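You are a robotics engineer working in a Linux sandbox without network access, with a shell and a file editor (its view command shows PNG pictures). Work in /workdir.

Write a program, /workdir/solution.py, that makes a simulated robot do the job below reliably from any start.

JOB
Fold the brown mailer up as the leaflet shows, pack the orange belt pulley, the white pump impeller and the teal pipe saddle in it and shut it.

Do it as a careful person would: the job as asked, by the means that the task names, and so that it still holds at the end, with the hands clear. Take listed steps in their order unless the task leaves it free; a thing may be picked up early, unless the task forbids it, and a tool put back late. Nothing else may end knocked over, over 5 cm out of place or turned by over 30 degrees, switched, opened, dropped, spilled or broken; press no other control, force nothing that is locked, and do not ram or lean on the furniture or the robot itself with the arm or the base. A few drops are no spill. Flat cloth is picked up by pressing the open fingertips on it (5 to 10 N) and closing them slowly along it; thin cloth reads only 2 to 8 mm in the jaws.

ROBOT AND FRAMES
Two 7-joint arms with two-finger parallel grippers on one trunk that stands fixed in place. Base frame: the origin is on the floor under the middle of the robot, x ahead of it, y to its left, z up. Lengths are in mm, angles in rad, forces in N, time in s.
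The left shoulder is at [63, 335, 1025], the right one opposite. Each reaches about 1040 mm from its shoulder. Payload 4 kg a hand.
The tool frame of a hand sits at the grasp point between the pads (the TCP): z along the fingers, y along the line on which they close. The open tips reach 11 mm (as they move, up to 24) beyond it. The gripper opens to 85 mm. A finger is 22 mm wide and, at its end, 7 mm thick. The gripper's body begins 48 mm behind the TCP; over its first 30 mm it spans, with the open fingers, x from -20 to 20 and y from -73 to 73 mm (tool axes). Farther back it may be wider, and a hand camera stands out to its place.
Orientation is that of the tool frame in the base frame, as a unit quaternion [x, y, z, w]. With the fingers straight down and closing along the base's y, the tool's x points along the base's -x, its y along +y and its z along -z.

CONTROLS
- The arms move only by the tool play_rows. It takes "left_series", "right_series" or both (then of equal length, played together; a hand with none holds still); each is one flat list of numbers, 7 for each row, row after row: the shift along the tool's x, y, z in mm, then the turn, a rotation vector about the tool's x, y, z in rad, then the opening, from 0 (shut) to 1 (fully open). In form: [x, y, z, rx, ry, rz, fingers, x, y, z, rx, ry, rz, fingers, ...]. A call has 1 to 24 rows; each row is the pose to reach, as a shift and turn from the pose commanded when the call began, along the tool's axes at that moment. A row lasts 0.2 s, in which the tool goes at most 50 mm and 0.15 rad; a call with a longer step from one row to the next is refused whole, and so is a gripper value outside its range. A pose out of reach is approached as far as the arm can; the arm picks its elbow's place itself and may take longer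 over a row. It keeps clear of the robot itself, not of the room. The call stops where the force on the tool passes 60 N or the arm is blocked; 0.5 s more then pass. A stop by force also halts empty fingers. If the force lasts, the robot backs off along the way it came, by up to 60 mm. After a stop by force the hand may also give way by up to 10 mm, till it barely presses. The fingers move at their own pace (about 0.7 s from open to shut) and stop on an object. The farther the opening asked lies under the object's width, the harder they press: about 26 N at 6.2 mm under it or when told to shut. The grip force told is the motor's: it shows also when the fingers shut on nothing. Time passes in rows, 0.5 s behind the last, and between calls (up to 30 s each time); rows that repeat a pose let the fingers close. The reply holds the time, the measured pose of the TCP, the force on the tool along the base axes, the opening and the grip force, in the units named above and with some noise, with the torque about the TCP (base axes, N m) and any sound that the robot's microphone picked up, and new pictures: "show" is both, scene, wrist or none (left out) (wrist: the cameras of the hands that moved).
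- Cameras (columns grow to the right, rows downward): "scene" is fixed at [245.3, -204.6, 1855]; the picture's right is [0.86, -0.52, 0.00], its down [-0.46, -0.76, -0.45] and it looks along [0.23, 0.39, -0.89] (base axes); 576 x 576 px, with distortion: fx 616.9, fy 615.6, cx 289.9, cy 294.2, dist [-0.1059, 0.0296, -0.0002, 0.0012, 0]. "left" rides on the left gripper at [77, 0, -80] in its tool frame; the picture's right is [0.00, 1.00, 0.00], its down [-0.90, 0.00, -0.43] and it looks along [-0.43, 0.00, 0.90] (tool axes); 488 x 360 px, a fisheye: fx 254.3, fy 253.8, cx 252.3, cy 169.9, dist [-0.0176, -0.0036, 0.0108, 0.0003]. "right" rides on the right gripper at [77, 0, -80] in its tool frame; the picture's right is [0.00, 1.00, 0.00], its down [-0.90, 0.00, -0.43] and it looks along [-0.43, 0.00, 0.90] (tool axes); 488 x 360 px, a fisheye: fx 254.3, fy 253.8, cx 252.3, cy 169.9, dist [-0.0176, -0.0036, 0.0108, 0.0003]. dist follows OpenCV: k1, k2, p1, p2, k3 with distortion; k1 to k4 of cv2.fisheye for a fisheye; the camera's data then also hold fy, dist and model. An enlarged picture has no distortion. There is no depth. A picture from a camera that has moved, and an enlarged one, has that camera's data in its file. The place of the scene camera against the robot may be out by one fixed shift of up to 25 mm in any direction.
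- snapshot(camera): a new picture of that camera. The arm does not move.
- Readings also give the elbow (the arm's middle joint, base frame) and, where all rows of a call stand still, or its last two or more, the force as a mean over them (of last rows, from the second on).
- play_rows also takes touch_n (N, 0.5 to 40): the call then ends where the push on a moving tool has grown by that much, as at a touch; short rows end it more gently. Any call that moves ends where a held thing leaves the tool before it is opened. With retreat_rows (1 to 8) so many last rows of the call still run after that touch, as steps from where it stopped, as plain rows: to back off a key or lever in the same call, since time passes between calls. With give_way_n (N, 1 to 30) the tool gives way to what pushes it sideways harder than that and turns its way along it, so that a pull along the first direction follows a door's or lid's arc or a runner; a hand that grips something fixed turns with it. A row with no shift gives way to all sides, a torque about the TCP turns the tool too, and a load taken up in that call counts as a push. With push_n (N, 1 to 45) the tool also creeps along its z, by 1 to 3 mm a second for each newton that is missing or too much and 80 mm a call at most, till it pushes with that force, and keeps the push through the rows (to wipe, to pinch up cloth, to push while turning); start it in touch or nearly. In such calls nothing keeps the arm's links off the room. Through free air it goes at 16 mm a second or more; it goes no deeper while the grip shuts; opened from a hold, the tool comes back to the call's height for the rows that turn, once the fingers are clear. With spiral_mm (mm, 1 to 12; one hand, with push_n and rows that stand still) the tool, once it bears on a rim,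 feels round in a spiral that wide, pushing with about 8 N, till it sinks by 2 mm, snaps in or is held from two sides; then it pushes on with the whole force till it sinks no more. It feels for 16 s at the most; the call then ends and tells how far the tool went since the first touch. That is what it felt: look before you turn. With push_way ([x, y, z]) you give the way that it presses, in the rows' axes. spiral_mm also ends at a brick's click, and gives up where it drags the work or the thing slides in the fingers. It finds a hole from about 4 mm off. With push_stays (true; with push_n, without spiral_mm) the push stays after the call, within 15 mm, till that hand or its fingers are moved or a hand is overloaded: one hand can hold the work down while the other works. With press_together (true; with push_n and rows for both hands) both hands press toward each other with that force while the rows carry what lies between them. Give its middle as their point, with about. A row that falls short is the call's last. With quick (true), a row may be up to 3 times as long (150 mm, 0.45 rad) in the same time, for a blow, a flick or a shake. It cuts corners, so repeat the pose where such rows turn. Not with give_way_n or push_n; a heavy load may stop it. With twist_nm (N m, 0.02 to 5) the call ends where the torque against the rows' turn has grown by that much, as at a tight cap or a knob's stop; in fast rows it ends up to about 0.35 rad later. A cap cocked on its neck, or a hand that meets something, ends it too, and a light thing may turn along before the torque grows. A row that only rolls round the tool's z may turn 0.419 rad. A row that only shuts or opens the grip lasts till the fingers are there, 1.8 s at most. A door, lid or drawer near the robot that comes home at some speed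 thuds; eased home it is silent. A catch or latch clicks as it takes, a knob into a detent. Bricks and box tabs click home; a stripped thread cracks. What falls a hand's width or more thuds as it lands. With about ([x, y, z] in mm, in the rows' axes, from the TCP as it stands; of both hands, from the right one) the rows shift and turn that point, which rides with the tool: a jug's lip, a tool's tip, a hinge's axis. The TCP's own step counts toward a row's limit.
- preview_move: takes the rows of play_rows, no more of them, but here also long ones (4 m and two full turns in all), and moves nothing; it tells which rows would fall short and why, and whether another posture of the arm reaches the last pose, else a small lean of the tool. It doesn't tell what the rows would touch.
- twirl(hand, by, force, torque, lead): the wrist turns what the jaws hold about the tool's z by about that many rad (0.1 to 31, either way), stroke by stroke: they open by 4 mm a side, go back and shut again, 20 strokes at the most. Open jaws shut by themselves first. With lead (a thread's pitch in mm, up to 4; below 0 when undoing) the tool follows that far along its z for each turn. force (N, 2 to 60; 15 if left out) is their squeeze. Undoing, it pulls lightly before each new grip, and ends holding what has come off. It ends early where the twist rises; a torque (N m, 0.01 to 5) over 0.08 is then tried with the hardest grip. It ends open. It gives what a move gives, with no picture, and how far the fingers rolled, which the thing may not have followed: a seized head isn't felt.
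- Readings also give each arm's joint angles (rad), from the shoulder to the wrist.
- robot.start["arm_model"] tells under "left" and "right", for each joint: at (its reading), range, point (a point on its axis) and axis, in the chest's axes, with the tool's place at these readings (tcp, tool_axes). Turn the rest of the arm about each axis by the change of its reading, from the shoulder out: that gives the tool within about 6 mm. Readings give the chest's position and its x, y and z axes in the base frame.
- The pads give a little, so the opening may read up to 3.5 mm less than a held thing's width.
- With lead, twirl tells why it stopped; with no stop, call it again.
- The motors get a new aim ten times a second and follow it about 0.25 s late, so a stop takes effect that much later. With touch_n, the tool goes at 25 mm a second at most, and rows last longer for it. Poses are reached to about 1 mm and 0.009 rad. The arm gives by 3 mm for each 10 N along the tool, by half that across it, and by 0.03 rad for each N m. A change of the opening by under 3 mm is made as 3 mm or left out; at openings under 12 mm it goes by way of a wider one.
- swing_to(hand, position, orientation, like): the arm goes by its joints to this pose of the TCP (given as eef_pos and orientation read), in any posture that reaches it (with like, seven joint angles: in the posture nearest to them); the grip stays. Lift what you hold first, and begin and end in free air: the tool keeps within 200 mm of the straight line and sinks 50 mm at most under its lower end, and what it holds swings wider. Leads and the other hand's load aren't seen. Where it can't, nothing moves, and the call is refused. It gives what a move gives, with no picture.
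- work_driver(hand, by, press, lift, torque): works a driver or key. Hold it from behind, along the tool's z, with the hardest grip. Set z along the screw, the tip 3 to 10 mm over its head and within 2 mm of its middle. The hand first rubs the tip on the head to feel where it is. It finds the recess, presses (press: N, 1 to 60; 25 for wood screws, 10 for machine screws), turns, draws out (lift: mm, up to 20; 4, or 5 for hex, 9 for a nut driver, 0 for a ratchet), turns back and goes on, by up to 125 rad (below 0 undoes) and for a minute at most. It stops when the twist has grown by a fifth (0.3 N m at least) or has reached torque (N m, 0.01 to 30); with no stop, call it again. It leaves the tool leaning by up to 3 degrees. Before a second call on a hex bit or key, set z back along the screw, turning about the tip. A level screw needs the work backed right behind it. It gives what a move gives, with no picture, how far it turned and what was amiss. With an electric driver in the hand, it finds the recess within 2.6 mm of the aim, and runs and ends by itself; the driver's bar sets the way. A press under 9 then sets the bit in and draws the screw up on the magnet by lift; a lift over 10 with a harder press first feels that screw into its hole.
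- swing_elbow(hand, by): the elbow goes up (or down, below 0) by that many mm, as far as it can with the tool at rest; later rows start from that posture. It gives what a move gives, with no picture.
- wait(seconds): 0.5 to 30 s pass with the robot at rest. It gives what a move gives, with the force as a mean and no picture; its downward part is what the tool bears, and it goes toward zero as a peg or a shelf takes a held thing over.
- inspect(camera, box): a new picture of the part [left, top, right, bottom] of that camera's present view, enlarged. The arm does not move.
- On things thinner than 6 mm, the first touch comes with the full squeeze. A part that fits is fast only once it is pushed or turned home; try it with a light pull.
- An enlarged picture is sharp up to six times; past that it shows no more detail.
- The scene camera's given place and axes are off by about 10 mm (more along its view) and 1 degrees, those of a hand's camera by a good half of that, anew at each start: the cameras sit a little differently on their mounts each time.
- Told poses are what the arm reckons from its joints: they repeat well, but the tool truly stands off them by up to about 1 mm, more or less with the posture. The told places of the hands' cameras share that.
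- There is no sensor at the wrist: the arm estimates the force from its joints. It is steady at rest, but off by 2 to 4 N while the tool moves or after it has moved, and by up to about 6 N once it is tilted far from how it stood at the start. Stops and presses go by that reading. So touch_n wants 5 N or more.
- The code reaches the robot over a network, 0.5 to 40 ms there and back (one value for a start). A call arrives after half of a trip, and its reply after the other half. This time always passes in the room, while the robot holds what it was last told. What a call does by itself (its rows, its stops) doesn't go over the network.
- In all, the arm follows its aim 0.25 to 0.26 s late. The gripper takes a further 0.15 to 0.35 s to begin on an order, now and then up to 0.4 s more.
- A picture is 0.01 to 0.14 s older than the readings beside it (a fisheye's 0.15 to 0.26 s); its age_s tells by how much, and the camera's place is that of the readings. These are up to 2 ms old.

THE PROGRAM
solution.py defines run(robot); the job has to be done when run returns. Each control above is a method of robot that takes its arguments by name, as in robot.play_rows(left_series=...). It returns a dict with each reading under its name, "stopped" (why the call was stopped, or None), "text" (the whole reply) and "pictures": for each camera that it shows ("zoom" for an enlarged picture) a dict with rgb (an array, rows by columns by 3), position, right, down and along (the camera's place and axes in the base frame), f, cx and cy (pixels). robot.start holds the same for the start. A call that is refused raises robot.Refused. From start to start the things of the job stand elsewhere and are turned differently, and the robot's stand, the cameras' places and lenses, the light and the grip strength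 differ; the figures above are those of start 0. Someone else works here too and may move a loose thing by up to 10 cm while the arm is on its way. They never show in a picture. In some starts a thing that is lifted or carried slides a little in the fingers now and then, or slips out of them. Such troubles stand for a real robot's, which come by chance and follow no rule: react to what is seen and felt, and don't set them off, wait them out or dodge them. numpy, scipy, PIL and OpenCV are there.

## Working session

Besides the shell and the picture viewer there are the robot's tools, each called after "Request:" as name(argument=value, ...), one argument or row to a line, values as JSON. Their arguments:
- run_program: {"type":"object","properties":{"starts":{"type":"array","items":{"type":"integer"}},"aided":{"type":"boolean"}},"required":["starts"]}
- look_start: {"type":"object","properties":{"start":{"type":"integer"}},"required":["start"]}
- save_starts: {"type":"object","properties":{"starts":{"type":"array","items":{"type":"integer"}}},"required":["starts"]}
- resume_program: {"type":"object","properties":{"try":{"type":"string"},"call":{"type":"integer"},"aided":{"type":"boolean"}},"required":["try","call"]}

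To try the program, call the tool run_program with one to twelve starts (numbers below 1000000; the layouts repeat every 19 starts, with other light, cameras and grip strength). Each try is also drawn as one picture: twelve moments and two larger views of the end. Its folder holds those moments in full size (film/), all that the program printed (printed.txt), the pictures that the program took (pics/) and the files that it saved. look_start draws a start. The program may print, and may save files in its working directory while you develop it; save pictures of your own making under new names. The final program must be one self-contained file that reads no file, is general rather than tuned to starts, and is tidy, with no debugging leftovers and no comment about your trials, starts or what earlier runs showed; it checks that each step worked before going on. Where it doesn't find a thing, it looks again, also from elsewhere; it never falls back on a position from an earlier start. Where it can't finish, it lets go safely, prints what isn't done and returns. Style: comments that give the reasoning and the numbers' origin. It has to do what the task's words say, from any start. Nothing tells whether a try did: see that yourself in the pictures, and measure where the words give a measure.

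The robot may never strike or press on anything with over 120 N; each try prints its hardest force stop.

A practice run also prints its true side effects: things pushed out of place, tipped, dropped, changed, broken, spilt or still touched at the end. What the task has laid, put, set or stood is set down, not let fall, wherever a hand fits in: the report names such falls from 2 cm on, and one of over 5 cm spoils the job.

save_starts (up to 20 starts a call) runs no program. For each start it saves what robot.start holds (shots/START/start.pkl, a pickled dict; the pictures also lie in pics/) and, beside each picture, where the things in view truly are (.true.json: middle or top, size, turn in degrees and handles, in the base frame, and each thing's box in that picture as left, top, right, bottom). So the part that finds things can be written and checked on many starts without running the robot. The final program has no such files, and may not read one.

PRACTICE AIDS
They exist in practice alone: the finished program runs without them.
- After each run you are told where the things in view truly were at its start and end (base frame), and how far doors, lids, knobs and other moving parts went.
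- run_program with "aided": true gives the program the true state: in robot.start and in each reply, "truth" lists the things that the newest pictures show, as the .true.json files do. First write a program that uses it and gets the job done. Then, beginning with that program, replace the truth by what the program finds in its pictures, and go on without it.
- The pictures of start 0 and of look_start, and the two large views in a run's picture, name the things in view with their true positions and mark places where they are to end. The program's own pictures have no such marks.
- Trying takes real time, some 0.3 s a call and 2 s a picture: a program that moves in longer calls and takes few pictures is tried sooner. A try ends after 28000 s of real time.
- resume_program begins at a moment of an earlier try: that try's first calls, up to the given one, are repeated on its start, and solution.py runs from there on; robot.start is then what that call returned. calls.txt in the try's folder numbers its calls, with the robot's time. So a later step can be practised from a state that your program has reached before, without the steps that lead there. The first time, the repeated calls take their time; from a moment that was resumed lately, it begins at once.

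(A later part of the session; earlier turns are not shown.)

```bash
cd /workdir && cat src/a_base.py src/b_mailer.py src/c_arms.py
```

```text
import re

import cv2
import numpy as np
from scipy.spatial.transform import Rotation

DEG = np.pi / 180
SIDE = {"right": 1, "left": -1}          # sign of u (below) on each hand's side
OTHER = {"right": "left", "left": "right"}
UP = np.array([0.0, 0.0, 1.0])


class Trouble(Exception):
    """A step has not worked."""


def unit(v):
    v = np.asarray(v, float)
    return v / np.linalg.norm(v)


def turn(v):
    """Rotation matrix of a rotation vector."""
    return cv2.Rodrigues(np.asarray(v, float))[0]


def turn_of(R):
    return Rotation.from_matrix(R).as_rotvec()


def heading(deg):
    return np.array([np.cos(deg * DEG), np.sin(deg * DEG), 0.0])


def mirrored(hand, deg):
    """A heading in the mailer's axes, given for the right hand."""
    return deg if hand == "right" else 180 - deg


def span(a, b, step):
    """Evenly spaced values from a to b, both included, at most step apart."""
    return np.linspace(a, b, max(2, int(np.ceil(abs(b - a) / step)) + 1))


# ---------------------------------------------------------------- the mailer
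# Its own axes: u along the long side, v toward the lid, z up from the table,
# with the origin under the middle of the floor panel. All sizes were measured
# on the flat blank.

CARD = 3.0
FLOOR_U, FLOOR_V = 88.3, 51.5            # creases round the floor
WALL = 68.0                              # crease to crease, all four walls
EAR_U, WING_U = 85.0, 77.0               # creases of the ears and the lid's wings
TOP_U, INNER_U = FLOOR_U + WALL, FLOOR_U + WALL + 7.0
LID_V, TUCK_V = FLOOR_V + WALL, 219.0


def both_sides(half):
    return half + [(-u, v) for u, v in half[::-1]]


def cut_panels():
    """name: (parent, point on the crease, its axis, outline on the flat blank)."""
    panels = {
        "floor": (None, None, None, both_sides([(FLOOR_U, -FLOOR_V), (FLOOR_U, FLOOR_V)])),
        "front": ("floor", (0, -FLOOR_V), (-1, 0), both_sides([(86.5, -LID_V), (86.5, -FLOOR_V)])),
        "back": ("floor", (0, FLOOR_V), (1, 0), both_sides([(86.5, FLOOR_V), (86.5, LID_V)])),
        "lid": ("back", (0, LID_V), (1, 0), both_sides([(78.5, LID_V), (78.5, TUCK_V)])),
        "tuck": ("lid", (0, TUCK_V), (1, 0), both_sides(
            [(73.5, TUCK_V), (73.5, 259), (70.5, 270), (62.5, 278), (51.5, 281)])),
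    }
    ear = [(EAR_U, 53.5), (131, 53.5), (135, 57), (135, 100), (110, 115.5), (EAR_U, 116.5)]
    flaps = [
        ("front ear", "front", EAR_U, [(u, -v) for u, v in ear[::-1]]),
        ("back ear", "back", EAR_U, ear),
        ("wing", "lid", WING_U, [(WING_U, 121), (86, 121.5), (100, 125.5), (113, 134),
                                 (126, 147), (138.5, 163.5), (138.5, 191), (WING_U, 213)]),
        ("outer", "floor", FLOOR_U, [(FLOOR_U, -52.5), (TOP_U, -52.5), (TOP_U, 52.5), (FLOOR_U, 52.5)]),
        ("top", "outer", TOP_U, [(TOP_U, -48), (INNER_U, -48), (INNER_U, 48), (TOP_U, 48)]),
        ("inner", "top", INNER_U, [(INNER_U, -48), (231, -45), (231, 45), (INNER_U, 48)]),
    ]
    for hand, s in SIDE.items():
        for name, parent, at, outline in flaps:
            if parent in ("outer", "top"):
                parent = f"{hand} {parent}"
            panels[f"{hand} {name}"] = (parent, (s * at, 0), (0, -s),
                                        [(s * u, v) for u, v in outline[::s]])
    return panels


PANELS = cut_panels()
CREASES = [name for name in PANELS if name != "floor"]
RIM = np.array([(*point, 0.0) for *_, outline in PANELS.values()
                for a, b in zip(outline, outline[1:] + outline[:1]) for point in np.linspace(a, b, 4)])


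class Mailer:
    """Where the mailer lies, and the angle of each crease (degrees from flat)."""

    def __init__(self, origin, yaw, angles=None):
        self.origin = np.array(origin, float)
        self.yaw = float(yaw)
        self.angles = dict.fromkeys(CREASES, 0.0)
        self.angles.update(angles or {})
        self.axes = turn(UP * self.yaw * DEG)
        self.frames = {"floor": (self.axes, self.at(0, 0, CARD / 2))}

    def bent(self, angles):
        return Mailer(self.origin, self.yaw, {**self.angles, **angles})

    def moved(self, shift, yaw=0.0):
        return Mailer(self.origin + shift, self.yaw + yaw, self.angles)

    def at(self, u, v, z):
        return self.origin + self.axes @ np.array([u, v, z], float)

    def between(self, goal, k):
        return self.moved((goal.origin - self.origin) * k, (goal.yaw - self.yaw) * k)

    def frame(self, name):
        """Turn and shift that take flat (u, v, height over the card's middle) to the base frame."""
        if name not in self.frames:
            parent, point, axis, _ = PANELS[name]
            R, t = self.frame(parent)
            fold = turn(np.array([*axis, 0.0]) * self.angles[name] * DEG)
            point = np.array([*point, 0.0])
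            self.frames[name] = R @ fold, t + R @ (point - fold @ point)
        return self.frames[name]

    def on(self, name, u, v, height=0.0):
        R, t = self.frame(name)
        return t + R @ np.array([u, v, height], float)

    def outline(self, name, height=0.0):
        R, t = self.frame(name)
        return np.array([(u, v, height) for u, v in PANELS[name][3]]) @ R.T + t

    def corners(self):
        """The corners of each panel, on both of its faces."""
        return [np.vstack([self.outline(name, h * CARD / 2) for h in (1, -1)]) for name in PANELS]

    def attitude(self, lean, toward, camera):
        """As attitude(), with the headings counted from u."""
        return attitude(lean, toward + self.yaw, camera + self.yaw)

    def pose(self, point, lean=0, toward=0, camera=90, gap=0):
        return Pose(self.at(*point), self.attitude(lean, toward, camera), gap)

    def behind(self, name, u, v, axes):
        """The pose of a shut hand that touches the back of a panel at (u, v). The tip's edge or
        corner that stands out most does the touching."""
        normal = self.frame(name)[0][:, 2]
        facing, half = normal @ axes[:, :2], np.array([FINGER_X, FINGER_Y])
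        contact = axes[:, :2] @ (np.clip(4 * facing, -1, 1) * half)
        contact += normal * (np.abs(facing) @ half - contact @ normal)
        return Pose(self.on(name, u, v, -CARD / 2) - contact, axes)


# ------------------------------------------------------------------ the arms

FINGER_X, FINGER_Y = 11.0, 6.6           # half width and thickness of a fingertip
OPEN = 85.0
FINGERS_DOWN = np.diag([1.0, -1.0, -1.0])


def finger_reach(gap):
    """How far the tips stand beyond the TCP: they swing on 57.5 mm links, from 11 (open) to 24."""
    return np.sqrt(57.5 ** 2 - (gap / 2 - 5.5) ** 2) - 33.2


def attitude(lean, toward, camera):
    """Tool axes of a hand that leans from upright by lean toward a heading; camera is the
    heading of its camera before it leans (degrees)."""
    return turn(heading(toward + 90) * lean * DEG) @ turn(UP * camera * DEG) @ FINGERS_DOWN


class Pose:
    """A hand's pose: the point between its fingertips' ends, its axes and the jaws' gap."""

    def __init__(self, tip, axes, gap=0.0):
        self.tip, self.axes, self.gap = np.array(tip, float), axes, float(gap)

    @property
    def tcp(self):
        return self.tip - self.axes[:, 2] * finger_reach(self.gap)

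    def moved(self, shift):
        return Pose(self.tip + shift, self.axes, self.gap)

    def back(self, distance):
        return self.moved(-distance * self.axes[:, 2])

    def jaws(self, gap):
        return Pose(self.tip, self.axes, gap)

    def raised(self, z):
        return self.moved(UP * max(0.0, z - self.tip[2]))

    def hinged(self, point, axis, deg):
        R = turn(axis * deg * DEG)
        return Pose(point + R @ (self.tip - point), R @ self.axes, self.gap)

    def riding(self, mailer, goal):
        """The same hold on a mailer that has gone to goal."""
        return self.hinged(mailer.origin, UP, goal.yaw - mailer.yaw).moved(goal.origin - mailer.origin)


def gaze(eye, target, camera):
    """The pose of an open hand whose camera, at eye, has target a little above the picture's
    middle, where the fingers do not hide it."""
    axes = attitude(0, 0, camera)
    ray, wanted = axes @ [-np.sin(16 * DEG), 0, np.cos(16 * DEG)], unit(target - eye)
    axis = np.cross(ray, wanted)
    axes = turn(axis * np.arccos(ray @ wanted) / np.linalg.norm(axis)) @ axes
    return Pose(eye + axes @ [-77, 0, 80 + finger_reach(OPEN)], axes, OPEN)


def hand_balls(pose):
    """Rows of x, y, z, radius: balls that cover a hand, with some room for a camera's error."""
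    half, tip = pose.gap / 2, finger_reach(pose.gap)
    balls = [(0, 0, -75, 36), (83, 0, -92, 28), (55, 0, -165, 55)]
    balls += [(0, 0, z, 52) for z in range(-125, -330, -40)]
    for s in (1, -1):
        balls += [(0, s * (half + 3), tip - back, 15) for back in (6, 18, 30)]
        balls += [(0, s * (half + 16), tip - 50, 23), (0, s * (half / 2 + 28), -62, 27)]
    balls = np.array(balls, float)
    return np.c_[balls[:, :3] @ pose.axes.T + pose.tcp, balls[:, 3]]


class Chain:
    """Kinematics of one arm, from the model that the robot gives."""

    def __init__(self, start, hand):
        model = start["arm_model"][hand]
        chest, at = np.array(start["chest axes"]).T, np.array(start["chest position"])
        self.side = SIDE[hand]
        self.zero, self.stops = np.array(model["at"]), np.array(model["range"])[:, 1]
        self.points = np.array(model["point"]) @ chest.T + at
        self.axes = np.array([unit(chest @ a) for a in model["axis"]])
        self.tcp = chest @ model["tcp"] + at
        self.tool = Rotation.from_matrix(chest @ np.array(model["tool_axes"]).T).as_matrix()

    def wrist(self, pose):
        return pose.tcp - np.linalg.norm(self.tcp - self.points[5]) * pose.axes[:, 2]

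    def slack(self, pose):
        """How far the wrist is inside its range, 250 to 730 mm from the shoulder."""
        return 240 - abs(np.linalg.norm(self.wrist(pose) - self.points[1]) - 490)

    def posture(self, pose, swivel):
        """Joint angles for a pose, with the elbow swivelled outward from the top by so many
        degrees. Each pair of joints points one link: upper arm, forearm, hand."""
        shoulder, elbow, wrist = self.points[1::2]
        upper, fore = np.linalg.norm(elbow - shoulder), np.linalg.norm(wrist - elbow)
        reach = self.wrist(pose) - shoulder
        distance, line = np.linalg.norm(reach), unit(reach)
        along = min(upper, (distance ** 2 + upper ** 2 - fore ** 2) / (2 * distance))
        aside = turn(line * self.side * swivel * DEG) @ unit(UP - line * line[2])
        first = line * along + aside * np.sqrt(upper ** 2 - along ** 2)
        links = [(self.axes[2] * (self.axes[2] @ (elbow - shoulder)), first),
                 (self.axes[4] * (self.axes[4] @ (wrist - elbow)), reach - first),
                 (self.tool[:, 2], pose.axes[:, 2])]
        links = [link for link in links for _ in range(2)] + [(self.tool[:, 0], pose.axes[:, 0])]
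        R, turns = np.eye(3), []
        for axis, (link, goal) in zip(self.axes, links):
            a, b = np.cross(axis, link), np.cross(axis, R.T @ goal)
            turns.append(np.arctan2(axis @ np.cross(a, b), a @ b))
            R = R @ turn(axis * turns[-1])
        return (self.zero + turns + np.pi) % (2 * np.pi) - np.pi

    def margin(self, joints, poses):
        """How near the joints come to their stops (rad) if the hand goes on through these poses
        by the least joint motion, as it does in rows. A low elbow counts as a stop, too."""
        least, poses = np.inf, list(poses)
        for _ in range(600):
            R, t, points, axes = np.eye(3), np.zeros(3), [], []
            for point, axis, angle in zip(self.points, self.axes, joints - self.zero):
                points.append(R @ point + t)
                axes.append(R @ axis)
                R = R @ turn(axis * angle)
                t = points[-1] - R @ point
            least = min(least, *np.delete(self.stops - np.abs(joints), 3), (points[3][2] - 900) / 200)
            tcp = R @ self.tcp + t
            error = np.r_[(poses[0].tcp - tcp) / 300, turn_of(poses[0].axes @ (R @ self.tool).T)]
            if np.linalg.norm(error) < 0.03:
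                poses.pop(0)
            if not poses or least < -0.3:
                break
            slopes = np.hstack([np.cross(axes, tcp - points) / 300, axes]).T
            joints = joints + slopes.T @ np.linalg.solve(slopes @ slopes.T + 1e-4 * np.eye(6),
                                                         error * min(1, 0.07 / np.linalg.norm(error)))
        return least

    def postures(self, poses):
        """Postures for the first pose, those first that suit the way through the others."""
        ranked = []
        for swivel in (25, 45, 10, 65, -5, 85, -20, -35):
            joints = self.posture(poses[0], swivel)
            ranked.append((self.margin(joints, poses), joints))
            if ranked[-1][0] > 0.45:
                break
        return [joints for _, joints in sorted(ranked, key=lambda pair: -pair[0])]


class Hands:
    """Moves both hands through poses given in the base frame."""

    def __init__(self, robot):
        self.robot = robot
        self.now = robot.start
        self.chains = {hand: Chain(robot.start, hand) for hand in SIDE}
        self.aim, self.clicks = {}, 0
        for hand in SIDE:
            self.take_reading(hand, self.now[f"{hand}_grip_width"])

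    def call(self, control, **arguments):
        reply = getattr(self.robot, control)(**arguments)
        if "left_eef_pos" in reply:
            self.now = reply
            self.clicks += "heard: click" in reply["text"]
        return reply

    def measured(self, hand, gap=None):
        axes = Rotation.from_quat(self.now[f"{hand}_orientation"]).as_matrix()
        gap = min(OPEN, self.now[f"{hand}_grip_width"]) if gap is None else gap
        return Pose(self.now[f"{hand}_eef_pos"] + axes[:, 2] * finger_reach(gap), axes, gap)

    def take_reading(self, hand, gap):
        self.aim[hand] = self.measured(hand, min(gap, OPEN))

    def rows_through(self, ways, step):
        """Poses 0.2 s apart along the ways, which the hands follow in step with each other."""
        rows = {hand: [] for hand in ways}
        last = {hand: self.aim[hand] for hand in ways}
        for i in range(max(map(len, ways.values()))):
            goal = {hand: way[min(i, len(way) - 1)] for hand, way in ways.items()}
            twist = {hand: turn_of(last[hand].axes.T @ goal[hand].axes) for hand in ways}
            n = int(np.ceil(max(max(np.linalg.norm(goal[h].tip - last[h].tip) / step,
                                    np.linalg.norm(twist[h]) / 0.13,
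                                    abs(goal[h].gap - last[h].gap) / 20, 0.5) for h in ways)))
            for hand in ways:
                a, b = last[hand], goal[hand]
                rows[hand] += [Pose(a.tip + (b.tip - a.tip) * k, a.axes @ turn(twist[hand] * k),
                                    a.gap + (b.gap - a.gap) * k) for k in np.arange(1, n + 1) / n]
            last = goal
        return rows

    def go(self, ways, step=30.0, loose=False, **options):
        """Follow ways ({hand: [poses]}) at step mm a row. True if a touch ended the move.
        Loose moves fold card between open jaws, where it may come and go as it likes."""
        rows = self.rows_through(ways, step)
        while any(rows.values()):
            series = {}
            for hand, poses in rows.items():
                base = self.aim[hand]
                series[f"{hand}_series"] = [
                    float(x) for p in poses[:24]
                    for x in (*base.axes.T @ (p.tcp - base.tcp), *turn_of(base.axes.T @ p.axes),
                              p.gap / OPEN)]
            reply = self.call("play_rows", **series, **options)
            stopped = reply["stopped"] or "".join(
                line for line in reply["text"].split("\n") if "out of reach" in line)
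            if not stopped:
                self.aim.update({hand: poses[:24][-1] for hand, poses in rows.items()})
                rows = {hand: poses[24:] for hand, poses in rows.items()}
                continue
            row = re.search(r"row (\d+)", stopped)
            done = int(row.group(1)) if row else 1
            for hand, poses in rows.items():
                self.take_reading(hand, poses[:done][-1].gap)
            if "touch_n" in options and "as much as was asked" in stopped:
                return True
            if not (loose and "left the tool" in stopped):
                raise Trouble(stopped)
            rows = self.rows_through({hand: poses[done - 1:] for hand, poses in rows.items()}, step)
        return False

    def move(self, hand, *poses, **options):
        return self.go({hand: list(poses)}, **options)

    def jaws(self, hand, gap, **options):
        """Open or shut with the tips at rest. The fingers begin up to 0.75 s late."""
        self.move(hand, *[self.aim[hand].jaws(gap)] * 4, **options)

    def width(self, hand):
        return self.now[f"{hand}_grip_width"]

    def wait(self, seconds):
        self.call("wait", seconds=seconds)

    def swing(self, hand, pose, *later):
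        """Go to a pose by the joints. Rows alone let a joint drift into its stop, so each piece
        of work begins in a posture that suits its later poses."""
        for joints in self.chains[hand].postures([pose, *later])[:3]:
            try:
                self.call("swing_to", hand=hand, position=pose.tcp.tolist(), like=joints.tolist(),
                          orientation=Rotation.from_matrix(pose.axes).as_quat().tolist())
                break
            except self.robot.Refused as refusal:
                print(f"{hand} arm cannot swing: {refusal}")
        self.take_reading(hand, self.aim[hand].gap)
        self.move(hand, pose)

    def balls(self):
        """Balls that cover both hands and forearms."""
        balls = []
        for hand in SIDE:
            pose = self.measured(hand)
            forearm = np.linspace(self.chains[hand].wrist(pose), self.now[f"{hand}_elbow"], 6)
            balls += [hand_balls(pose), np.c_[forearm, [70] * 6]]
        return np.vstack(balls)
```

```bash
cd /workdir && cat src/f_job.py src/g_walls.py
```

```text
# ------------------------------------------------------------------- the job

SQUARE = -90.0                           # the mailer is worked on with its lid away from the robot
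FIRST_GRIP = 65.0                        # angle at which the front wall is first taken
WALK = 146.0, 120.0                      # the floor's and the front wall's angle as the back crease is set


class Job:
    def __init__(self, robot):
        self.hands = Hands(robot)
        self.cameras = {hand: Camera() for hand in SIDE}
        self.box = self.room = self.edge = None

    # ---- getting about and looking

    def station(self, hand, axes=attitude(0, 0, 0), gap=OPEN):
        """A place out at the hand's own side of the mailer and higher than it, where the arm may
        swing. A hand that leans outward stays nearer."""
        out = np.array([0.0, -SIDE[hand], 0.0])
        tip = self.box.origin + out * (380 + 120 * axes[:, 2] @ out) + UP * 290
        tip[0] = np.clip(tip[0], 400, 470)
        return Pose(tip, axes, gap)

    def retire(self, hand):
        pose = self.hands.aim[hand]
        self.hands.move(hand, self.station(hand, pose.axes, pose.gap), step=45)

    def ready(self, hand, *poses):
        """Turn a hand at its station for work that runs through these poses, and back."""
        self.retire(hand)
        start, end = (self.station(hand, pose.axes, pose.gap) for pose in (poses[0], poses[-1]))
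        self.hands.swing(hand, start, *poses, end)

    def peek(self, hand, camera, poses, creases=()):
        """Get ready for work at the hand's own side, and stop on the way in for a look."""
        view = self.box.pose((0, 10, 45), 42, mirrored(hand, 0), camera).back(235)
        self.ready(hand, view, *poses)
        self.hands.move(hand, view, step=45)
        self.look(hand, creases=creases)

    def slack(self, hand, *poses):
        return min(self.hands.chains[hand].slack(pose) for pose in poses)

    def photo(self, hand):
        self.hands.wait(0.5)             # a picture may be a quarter of a second old
        shot = self.hands.call("snapshot", camera=hand)["pictures"][hand]
        return Picture(shot, self.cameras[hand], self.hands.balls())

    def look(self, *hands, creases=()):
        """Bring the model up to date with what these hands see. If it does not match, search
        wider, and then again from farther off."""
        for farther in (0, 90):
            if farther:
                self.hands.go({hand: [self.hands.aim[hand].back(farther)] for hand in hands})
            pictures = [self.photo(hand) for hand in hands]
            box = self.box
            for wide in (False, True):
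                if wide:
                    box = search_pose(pictures, self.box, 120, (-24, -12, 0, 12, 24))
                    box = search_angles(pictures, fit(pictures, box, levels=(6,)), creases)
                box = fit(pictures, box, creases)
                if np.mean([agreement(picture, box) for picture in pictures]) > 0.7:
                    self.box = box
                    return
        raise Trouble("the mailer does not look as it should")

    def survey(self):
        """Find the blank, the table's height and edge and the free room, and calibrate the cameras."""
        hands, cameras = self.hands, list(self.cameras.values())
        for height in (440, 520, 480):
            for hand, s in SIDE.items():
                spot = np.array([480, 70 - s * 220, USUAL_TABLE])
                hands.swing(hand, gaze(spot + [-40, -s * 80, height], spot, 0))
            wide = [self.photo(hand) for hand in SIDE]
            self.box = fit(wide, find_blank(wide), height=True)
            if max(agreement(picture, self.box) for picture in wide) < 0.3:
                continue
            near = self.look_round()
            self.box = fit(near, self.box, height=True, cameras=cameras)
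            if min(agreement(picture, self.box) for picture in near) > 0.7:
                break
            for camera in cameras:       # the blank has not lain still
                camera.mount = np.zeros(6)
        else:
            raise Trouble("the flat mailer was not found")
        self.box = self.box.moved(UP * (self.feel_table() - self.box.origin[2]))
        self.box = fit(near, self.box, cameras=cameras, levels=(3, 1))
        self.edge = front_edge(wide + near, self.box, 120)
        self.room = Room(wide + near, self.box, self.edge)

    def look_round(self):
        """Seen with the hand turned three ways, the blank shows how each camera is mounted."""
        pictures, middle = [], self.box.at(0, 50, 0)
        for hand, s in SIDE.items():
            self.hands.swing(OTHER[hand], self.station(OTHER[hand]))
            home = unit((self.hands.chains[hand].points[1] - middle) * [1, 1, 0])
            for camera in (0, -s * 65, s * 85):
                for nearer in range(40, 300, 20):
                    pose = gaze(middle + UP * 350 + home * nearer + heading(camera) * 30, middle, camera)
                    if self.slack(hand, pose) > 30:
                        break
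                self.hands.swing(hand, pose)
                pictures.append(self.photo(hand))
        return pictures

    def feel_table(self):
        """The pictures give the table's height only to 5 mm; a touch on the floor panel does better."""
        spot = Pose(self.box.origin, attitude(0, 0, 0))
        self.hands.swing("left", spot.back(150))
        self.hands.move("left", spot.back(20))
        if not self.hands.move("left", spot.back(-12), step=2, touch_n=6):
            raise Trouble("the table was not felt")
        height = self.hands.measured("left").tip[2] - CARD
        self.hands.move("left", spot.back(150))
        return height

    # ---- finding room

    def crowding(self, way, points=RIM):
        """How much points of the mailer lack of 15 mm of room on a way, and of 25 at its end."""
        room = [self.room.clearance(points @ box.axes.T + box.origin) for box in way]
        return 4 * max(15 - min(room), 0) + 2 * max(25 - room[-1], 0)

    def want(self, poses):
        """How much the arms lack of an easy reach to these poses ({hand: [poses]})."""
        least = np.array([self.slack(hand, *poses[hand]) for hand in poses])
        return np.sum(0.2 * np.maximum(50 - least, 0) + 3 * np.maximum(15 - least, 0))

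    def square_at(self, x, y):
        return Mailer([x, y, self.box.origin[2]], SQUARE, self.box.angles)

    # ---- the front wall
    # Flat card gives no hold, so the blank is slid until its front wall stands 24 mm over the
    # table's edge, where a finger gets under it.

    @staticmethod
    def cage(box, spots, wider=0.0, z=-1.5):
        """Shut fingertips in two cut-outs of the blank. They have to bear on the table, or the
        card would slip under them."""
        poses = {}
        for hand, (u, v) in spots.items():
            aside = np.sign(v) * wider * (abs(v) < 100)
            poses[hand] = box.pose((SIDE[hand] * (u + wider), v + aside, z))
        return poses

    def plan_drag(self):
        """The cut-outs and the way to the edge that leave most room to the blank and the arms."""
        notch, front, rear = (123.5, 124.5), (143.6, -65.5), (143.6, 65.5)
        plans = []
        for y in range(100, 320, 20):
            goal = self.square_at(self.edge + LID_V - 24, y)
            later = self.want({"right": [self.front_grip(goal)], "left": [self.floor_hold(goal)]})
            for bulge in ((0, 0), (0, 40), (0, 80), (0, -40), (-30, 0), (30, 0), (-30, 60), (30, 60)):
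                way = [self.box.between(goal, k).moved(np.array([*bulge, 0]) * np.sin(np.pi * k))
                       for k in np.linspace(0, 1, 11)]
                drawback = later + self.crowding(way[1:]) + 0.03 * (abs(y - 170) + np.hypot(*bulge))
                for rank, spots in enumerate(({"right": notch, "left": notch}, {"right": front, "left": rear})):
                    cages = [self.cage(box, spots, 12, z) for box in way[::2] for z in (0, 170)]
                    off_table = max(self.edge + 15 - pose.tip[0] for cage in cages for pose in cage.values())
                    want = self.want({hand: [cage[hand] for cage in cages] for hand in SIDE})
                    plans.append((drawback + want + 2 * max(off_table, 0) + 2 * rank, spots, way))
        return min(plans, key=lambda plan: plan[0])[1:]

    def bring_to_edge(self):
        hands = self.hands
        spots, way = self.plan_drag()
        for hand in SIDE:
            self.ready(hand, *[self.cage(box, spots)[hand] for box in way[::5]])
        for _ in range(5):
            hands.go({hand: [pose] for hand, pose in self.cage(self.box, spots, 12, 170).items()}, step=45)
            planned = self.box
            self.look(*SIDE)
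            if abs(self.box.origin[0] - way[-1].origin[0]) < 7 and abs(self.box.yaw - SQUARE) < 4:
                return
            spots, way = self.plan_drag()
            if np.linalg.norm(self.box.origin - planned.origin) > 15:
                continue                 # it has been moved: look again from the new place
            hands.go({hand: [pose.back(170), pose.back(15)]
                      for hand, pose in self.cage(self.box, spots, 12).items()}, step=45)
            cages = [self.cage(self.box, spots, 12)] + [self.cage(box, spots) for box in way]
            cages.append(self.cage(way[-1], spots, 8, 0))
            hands.go({hand: [cage[hand] for cage in cages] for hand in SIDE}, step=9)
            self.box = way[-1]
        raise Trouble("the blank was not brought to the table's edge")

    @staticmethod
    def along_front(box, angle, aslant):
        """Axes of a hand whose jaws fit a front wall at this angle. It slants to the right in
        the wall's plane, and its camera is on the left."""
        return turn(box.axes[:, 0] * (90 - angle) * DEG) @ box.attitude(aslant, 0, 180)

    def front_grip(self, box):
        return Pose(box.bent({"front": FIRST_GRIP}).on("front", 38, 32 - LID_V),
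                    self.along_front(box, FIRST_GRIP, 19))

    @staticmethod
    def floor_hold(box):
        return box.pose((-30, 10, CARD), 8, 135)

    def raise_front_wall(self):
        """The left hand presses the floor down; the right lifts the wall on one finger and takes it."""
        hands, box = self.hands, self.box
        axes, hold = self.front_grip(box).axes, self.floor_hold(box)
        across = box.bent({"front": FIRST_GRIP}).frame("front")[0][:, 2]

        def under(angle):
            deep, gap = (np.interp(angle, [0, FIRST_GRIP], ends) for ends in ([13, 32], [50, 16]))
            rim = box.bent({"front": angle}).on("front", 38, -LID_V, -CARD / 2)
            return Pose(rim + np.cross(across, box.axes[:, 0]) * deep + across * gap / 2, axes, gap)

        grip = self.front_grip(box)
        self.ready("right", under(0), self.walked(box, grip, *WALK), self.walked(box, grip, 0, 90))
        hands.move("left", hold.back(60), hold.back(8))
        hands.move("left", hold.moved(-6 * UP), step=5)
        start = under(0).moved(-7 * across)
        hands.move("right", start.back(40).raised(box.origin[2] + 110), start.back(40), step=45)
        hands.move("right", start, *map(under, span(0, FIRST_GRIP, 6)), step=8)
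        hands.move("right", self.front_grip(box), step=3)
        hands.jaws("right", 0)
        hands.move("left", hold.back(30), box.pose((-150, 60, 170), 25, 170))
        if not 1.5 < hands.width("right") < 7:
            raise Trouble("the front wall is not in the jaws")
        self.box = box.bent({"front": FIRST_GRIP})
        self.look("left", creases=["front"])

    # ---- the back wall

    def carry(self, hand, goal):
        """Slide the mailer over the table by the wall that the hand holds."""
        grip = self.hands.aim[hand]
        self.hands.move(hand, *[grip.riding(self.box, self.box.between(goal, k)) for k in (0.5, 1)], step=12)
        self.box = goal

    @staticmethod
    def walked(box, grip, floor, wall):
        """The grip on the front wall, with the floor turned up about the back crease and the
        wall at an angle to the table."""
        axis = -box.axes[:, 0]
        grip = grip.hinged(box.at(0, -FLOOR_V, CARD / 2), axis, wall - floor - FIRST_GRIP)
        return grip.hinged(box.at(0, FLOOR_V, CARD / 2), axis, floor)

    @staticmethod
    def tuck_hold(box):
        return box.pose((-35, 240, CARD), 25, 170)

    def find_place(self, places, poses, points=RIM):
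        """The best of some places (x, y, drawback) to slide the mailer to, for the poses that the
        hands will need there."""
        def drawback(place):
            goal = self.square_at(*place[:2])
            way = [self.box.between(goal, k) for k in (0.25, 0.5, 0.75, 1)]
            return place[2] + self.crowding(way, points) + self.want(poses(goal))

        return self.square_at(*min(places, key=drawback)[:2])

    def fold_back_wall(self):
        """No finger gets under the back wall, so it is held down and the floor is turned over
        it. A crease keeps about 0.6 of its bend, and at 140 degrees the ears meet the sides."""
        hands, (top, slant) = self.hands, WALK
        x, y = self.box.origin[:2]

        def poses(box):
            grip = self.front_grip(box)
            return {"right": [grip, self.walked(box, grip, top, slant)], "left": [self.tuck_hold(box)]}

        self.carry("right", self.find_place(
            [(a, y + b, 0.02 * abs(a - 360) + 0.03 * abs(b))
             for a in range(300, 400, 15) for b in range(-100, 101, 20)], poses))
        box, grip, hold = self.box, hands.aim["right"], self.tuck_hold(self.box)
        hands.move("left", hold.back(100), hold.back(10))
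        hands.move("left", hold.moved(-7 * UP), step=5)
        hands.move("right", *[self.walked(box, grip, a, np.interp(a, [0, top], [FIRST_GRIP, slant]))
                              for a in span(0, top, 6)], step=10)
        st('walk')
        hands.wait(20)
        hands.move("right", *[self.walked(box, grip, a, slant) for a in span(top, 86, 6)], step=10)
        st('back')
        hands.move("left", hold.back(30), hold.back(30).moved(box.axes @ [-200, 0, 100]))
        hands.move("right", *[self.walked(box, grip, a, np.interp(a, [0, 86], [91, slant]))
                              for a in span(86, 0, 6)], step=10)
        self.box = box.bent({"front": 90, "back": 70})
```

```bash
cd /workdir && cat src/h_sides.py dev/drv.py mk2.sh lg.sh cat.py
```

```text
    # ---- the ears and the sides
    # One hand holds the front wall upright, and the mailer with it; the other folds at its own side.

    def make_room_for_sides(self):
        swept = np.vstack([RIM[np.abs(RIM[:, 1]) < 55],
                           [(s * u, v, 0) for s in (1, -1) for u, v in ((270, 15), (270, -15), (100, 170))]])

        def poses(box):
            return {hand: [box.pose((s * 60, 0, 25), 12, -90), box.pose((s * 262, 0, 12), 55, mirrored(hand, 0))]
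                    for hand, s in SIDE.items()}

        self.carry("right", self.find_place(
            [(x, y, 0.1 * abs(x - 450) + 0.03 * abs(y - 160))
             for x in range(405, 500, 15) for y in range(60, 340, 10)], poses, swept))

    @staticmethod
    def upright_grip(box, hand):
        """Slanted outward, to leave the middle to the other hand. Both cameras are on the left,
        far from the wrists' stops."""
        u, aslant = (32, 28) if hand == "right" else (-49, 27)
        return box.pose((u, -FLOOR_V, 41), aslant, mirrored(hand, 0), 180)

    def hand_over(self, hand):
        """The front wall would spring back, so the other hand lets go only when this one holds."""
        hands, other = self.hands, OTHER[hand]
        grip = self.upright_grip(self.box, hand).jaws(32)
        self.ready(hand, grip)
        hands.move(hand, grip.back(110), step=45)
        hands.move(hand, grip, step=15)
        hands.jaws(hand, 0)
        if not 1.5 < hands.width(hand) < 7:
            raise Trouble("the front wall is not in the jaws")
        self.let_go(other)

    def let_go(self, hand, gap=30):
        self.hands.jaws(hand, gap, loose=True)
        self.hands.move(hand, self.hands.aim[hand].back(110), loose=True)
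        self.retire(hand)

    def fold_ears(self, hand):
        """Each ear is pushed round to 160 degrees and springs back to about 92."""
        hands, s = self.hands, SIDE[hand]
        walls = {f"{hand} front ear": -FLOOR_V - 14, f"{hand} back ear": FLOOR_V + 14}

        def pushing(name, angle):
            return self.box.bent({name: angle}).behind(
                name, s * (EAR_U + 38), walls[name], self.box.attitude(55, mirrored(hand, 0), 90))

        self.peek(hand, 90, [pushing(name, a) for name in walls for a in (-20, 160, 65)], ["back", "lid"])
        st('peek '+err(self))
        aside = self.box.axes @ [s * 48, 0, 15]
        for name in walls:
            hands.move(hand, pushing(name, -20).moved(aside), step=40)
            hands.move(hand, *[pushing(name, a) for a in span(-20, 160, 10)], step=10)
            st(name)
            hands.wait(4)
            hands.move(hand, *[pushing(name, a) for a in span(160, 65, 10)], pushing(name, 65).moved(aside), step=10)
            self.box = self.box.bent({name: 91})

    def nudge_back_wall(self, hand):
        """Friction holds a crease anywhere within 7 degrees of its rest. The back wall is set to the
        upper end, or its ear would prop up the side wall's top."""
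        hands, s = self.hands, SIDE[hand]
        axes = self.box.attitude(55, mirrored(hand, 22), 90)

        def pushed(angle):
            return self.box.bent({"back": angle}).behind("back", s * 66, FLOOR_V + 50, axes)

        aside = self.box.axes @ [s * 90, 10, 0]
        hands.move(hand, pushed(55).moved(aside), pushed(55), step=25)
        hands.move(hand, *map(pushed, span(55, 95, 8)), step=6)
        st('nudged')
        hands.wait(2)
        hands.move(hand, *map(pushed, span(95, 70, 8)), step=4)
        hands.move(hand, pushed(70).moved(aside), step=25)
        self.box = self.box.bent({"back": 83})

    def fold_side(self, hand):
        hands, s, holder = self.hands, SIDE[hand], OTHER[hand]
        outer, top, inner = (f"{hand} {name}" for name in ("outer", "top", "inner"))

        def axes(lean):
            """Leaning outward, or else 12 degrees to the front to clear the lid."""
            forward = turn(self.box.axes[:, 0] * np.interp(lean, [0, 55], [12, 0]) * DEG)
            return forward @ self.box.attitude(lean, mirrored(hand, 0), -90)

        def finger(u, z, lean, gap=0.0):
            """The outer finger's end at (u, z)."""
            inward = self.box.axes @ [-s * np.cos(lean * DEG), 0, np.sin(lean * DEG)]
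            return Pose(self.box.at(s * u, 0, z) + inward * gap / 2, axes(lean), gap)

        def curling(a, b, c, r, lean):
            return self.box.bent({outer: a, top: b, inner: c}).behind(inner, s * (INNER_U + r), 0, axes(lean))

        def raising(angle, r, gap, lean):
            point = self.box.bent({outer: angle}).on(outer, s * (FLOOR_U + r), 0, -2.7) - self.box.origin
            return finger(s * point @ self.box.axes[:, 0], point[2], lean, gap)

        self.peek(hand, -90, [finger(262, 12, 55), finger(47, 109, 55), finger(45, 40, 15), finger(47, 109, 55),
                              finger(150, 50, 55), finger(70, 76, 50), finger(62, 40, 0), finger(84, 24, 0)],
                  ["back", "lid"])
        st('peek '+err(self))
        box, grip = self.box, hands.aim[holder]

        def rolled(angle):
            return grip.hinged(box.at(-s * FLOOR_U, 0, CARD / 2), -s * box.axes[:, 1], angle)

        # The holder rolls the mailer a little, so that a finger gets under the side.
        hands.go({hand: [finger(262, 90, 45), finger(262, 12, 55)], holder: [grip, rolled(12)]}, step=35)
        hands.move(hand, finger(212, 12, 55), step=15)
        hands.go({hand: [finger(210, 35, 55), curling(20, 12, 10, 50, 55)],
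                  holder: [rolled(6), grip.moved(-UP)]}, step=8)
        # An open finger would be folded in by the stiff new creases, so the shut tip breaks them first.
        curl = [(35, 15, 12, 49, 55), (50, 19, 15, 48, 55), (70, 24, 19, 46, 55), (90, 30, 24, 45, 55),
                (90, 50, 40, 44, 40), (90, 65, 52, 44, 25), (90, 80, 62, 44, 15)]
        hands.move(hand, *[curling(*stage) for stage in curl], step=11)
        st('curled')
        hands.wait(3)
        hands.move(hand, *[curling(*stage) for stage in (curl[-2], curl[-3], (75, 40, 35, 44, 55))],
                   finger(130, 125, 55), finger(185, 125, 55), raising(28, 120, 64, 55), step=17)
        st('away')
        # The outer finger stands the wall up; the inner one comes down on the flap and draws it in.
        hands.move(hand, *[raising(*stage) for stage in (
            (30, 80, 70, 55), (35, 52, 70, 55), (50, 50, 70, 55), (65, 50, 70, 55), (75, 48, 70, 50),
            (85, 48, 70, 50), (91, 48, 70, 50), (91, 44, 64, 25), (91, 38, 56, 0))], step=8, loose=True)
        st('l0')
        hands.move(hand, *[finger(91, z, 0, gap) for gap, z in (
            (50, 33), (44, 28), (44, 28), (36, 26), (30, 25), (30, 25), (26, 24), (22, 23), (18, 22),
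            (18, 22), (14, 22), (14, 22), (14, 22))], finger(90, 22, 0, 10), step=6, loose=True)
        hands.jaws(hand, 0, loose=True)
        st('shut')
        hands.jaws(hand, 30, loose=True)
        hands.move(hand, hands.aim[hand].back(80), loose=True)
        # A push on the wall's top sends the tab home.
        clicks = hands.clicks
        above = Pose(box.at(s * 84, -5, 100), axes(0))
        hands.move(hand, above, above, above, above.moved(-22 * UP), loose=True)
        hands.move(hand, *[above.moved(-38 * UP)] * 2, step=3, loose=True)
        st('pressed')
        hands.move(hand, above.moved(30 * UP), loose=True)
        self.box = box.bent({outer: 90, top: 92, inner: 88, "back": 89})
        if hands.clicks == clicks:
            raise Trouble(f"the {hand} side wall's tab did not click")

# ---- dev driver
import time,traceback,glob,os
PICS=[]
_photo=Job.photo
def photo(self,hand):
    p=_photo(self,hand); PICS.append(dict(shot=p.shot,hand=hand,balls=self.hands.balls(),n=SPY.n,truth={k:v for k,v in SPY.T.items()},seen=set(SPY.seen),mount=self.cameras[hand].mount.copy(),box=self.box and (self.box.origin,self.box.yaw,self.box.angles))); return p
Job.photo=photo
def st(tag):
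    if 'brown mailer' in SPY.T: SPY.st(tag)
    else: log('#%d'%SPY.n,tag)
def err(job):
    if 'brown mailer' not in SPY.T or job.box is None: return ''
    m=SPY.mailer(); b=job.box
    return 'err %s %.1f %s'%((m.axes.T@(b.origin-m.origin)).round(1).tolist(),b.yaw-m.yaw,{n:round(b.angles[n]-m.angles[n]) for n in CREASES if abs(b.angles[n]-m.angles[n])>2.5 and n in SPY.seen})
def plain(x):
    if type(x).__name__ in('Pose','Mailer','Camera','Room'): return ('@'+type(x).__name__,{k:plain(v) for k,v in x.__dict__.items()})
    if isinstance(x,dict): return {k:plain(v) for k,v in x.items()}
    if isinstance(x,list): return [plain(v) for v in x]
    return x
def unplain(x):
    if isinstance(x,tuple) and len(x)==2 and isinstance(x[0],str) and x[0][:1]=='@':
        c=globals()[x[0][1:]]; o=c.__new__(c); o.__dict__.update({k:unplain(v) for k,v in x[1].items()}); return o
    if isinstance(x,dict): return {k:unplain(v) for k,v in x.items()}
    if isinstance(x,list): return [unplain(v) for v in x]
    return x
def drive(robot,stages,resume=None):
    global SPY,JOB
    SPY=Spy(robot); JOB=job=Job(SPY)
    if resume:
        S=unplain(pickle.load(open(glob.glob('/workdir/runs/%s*/state_%d.pkl'%resume)[0],'rb'))); SPY.n=resume[1]; SPY.T={**S.pop('T'),**SPY.T}; job.hands.aim=S.pop('aim'); job.__dict__.update(S)
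    try:
        for s in stages:
            s=s if isinstance(s,tuple) else (s,)
            t=time.time(); getattr(job,s[0])(*s[1:]); st('== '+' '.join(map(str,s))+' %.0fs '%(time.time()-t)+err(job))
            pickle.dump(plain({**{k:v for k,v in job.__dict__.items() if k!='hands'},'aim':job.hands.aim,'T':SPY.T}),open('state_%d.pkl'%SPY.n,'wb'))
    except Exception as e:
        st('FAILED'); log(''.join(traceback.format_exc().splitlines(True)[-9:]) if not isinstance(e,Trouble) else repr(e)+' '+' '.join(f.name+':%d'%f.lineno for f in traceback.extract_tb(e.__traceback__)))
    pickle.dump(PICS,open('pics.pkl','wb'))
#!/bin/bash
# usage: mk2.sh "python list of stages" ["('057_start3',call)"]
(cat src/[a-y]_*.py dev/model.py dev/geo.py dev/aid.py dev/drv.py; echo "def run(robot): drive(robot,$1,${2:-None})") > solution.py; python3 -m py_compile solution.py
#!/bin/bash
# lg.sh [s|a] [grep pattern]: logs of the newest run (all its starts)
n=$(ls runs | tail -1 | cut -d_ -f1); date +%T
for d in runs/${n}_*; do echo "--- $d"
if [ "$1" = s ]; then sed -E 's/ (rfe|rbe|lfe|lbe|ro|lo|rt|lt|ri|li)[=~][0-9]+//g' $d/log.txt; else cat $d/log.txt; fi | grep -E "${2:-.}" | cut -c1-330; head -c 600 $d/printed.txt 2>/dev/null; done
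import sys,glob,cv2,numpy as np
# usage: cat.py run pattern cols size
run=sys.argv[1]
if run=='-': run=sorted(glob.glob('runs/*'))[-1]
elif not run.startswith('runs'): run=glob.glob('runs/%03d_*'%int(run))[0]
fs=sorted(sum([glob.glob(f'{run}/pics/{p}.png') for p in sys.argv[2].split(',')],[]))
cols=int(sys.argv[3]); w=int(sys.argv[4])
ims=[]
for f in fs:
    im=cv2.imread(f); im=(255*(im/255.)**0.75).astype(np.uint8); im=cv2.resize(im,(w,int(w*im.shape[0]/im.shape[1])),interpolation=cv2.INTER_AREA if w<im.shape[1] else cv2.INTER_CUBIC); cv2.putText(im,f.split('/')[-1][:-4],(5,15),0,0.5,(0,255,255),1); ims.append(im)
h=max(i.shape[0] for i in ims); ims=[cv2.copyMakeBorder(i,0,h-i.shape[0],0,0,0) for i in ims]
while len(ims)%cols: ims.append(ims[0]*0)
cv2.imwrite('pics/v.png',np.vstack([np.hstack(ims[i:i+cols]) for i in range(0,len(ims),cols)])); print(len(fs))
```

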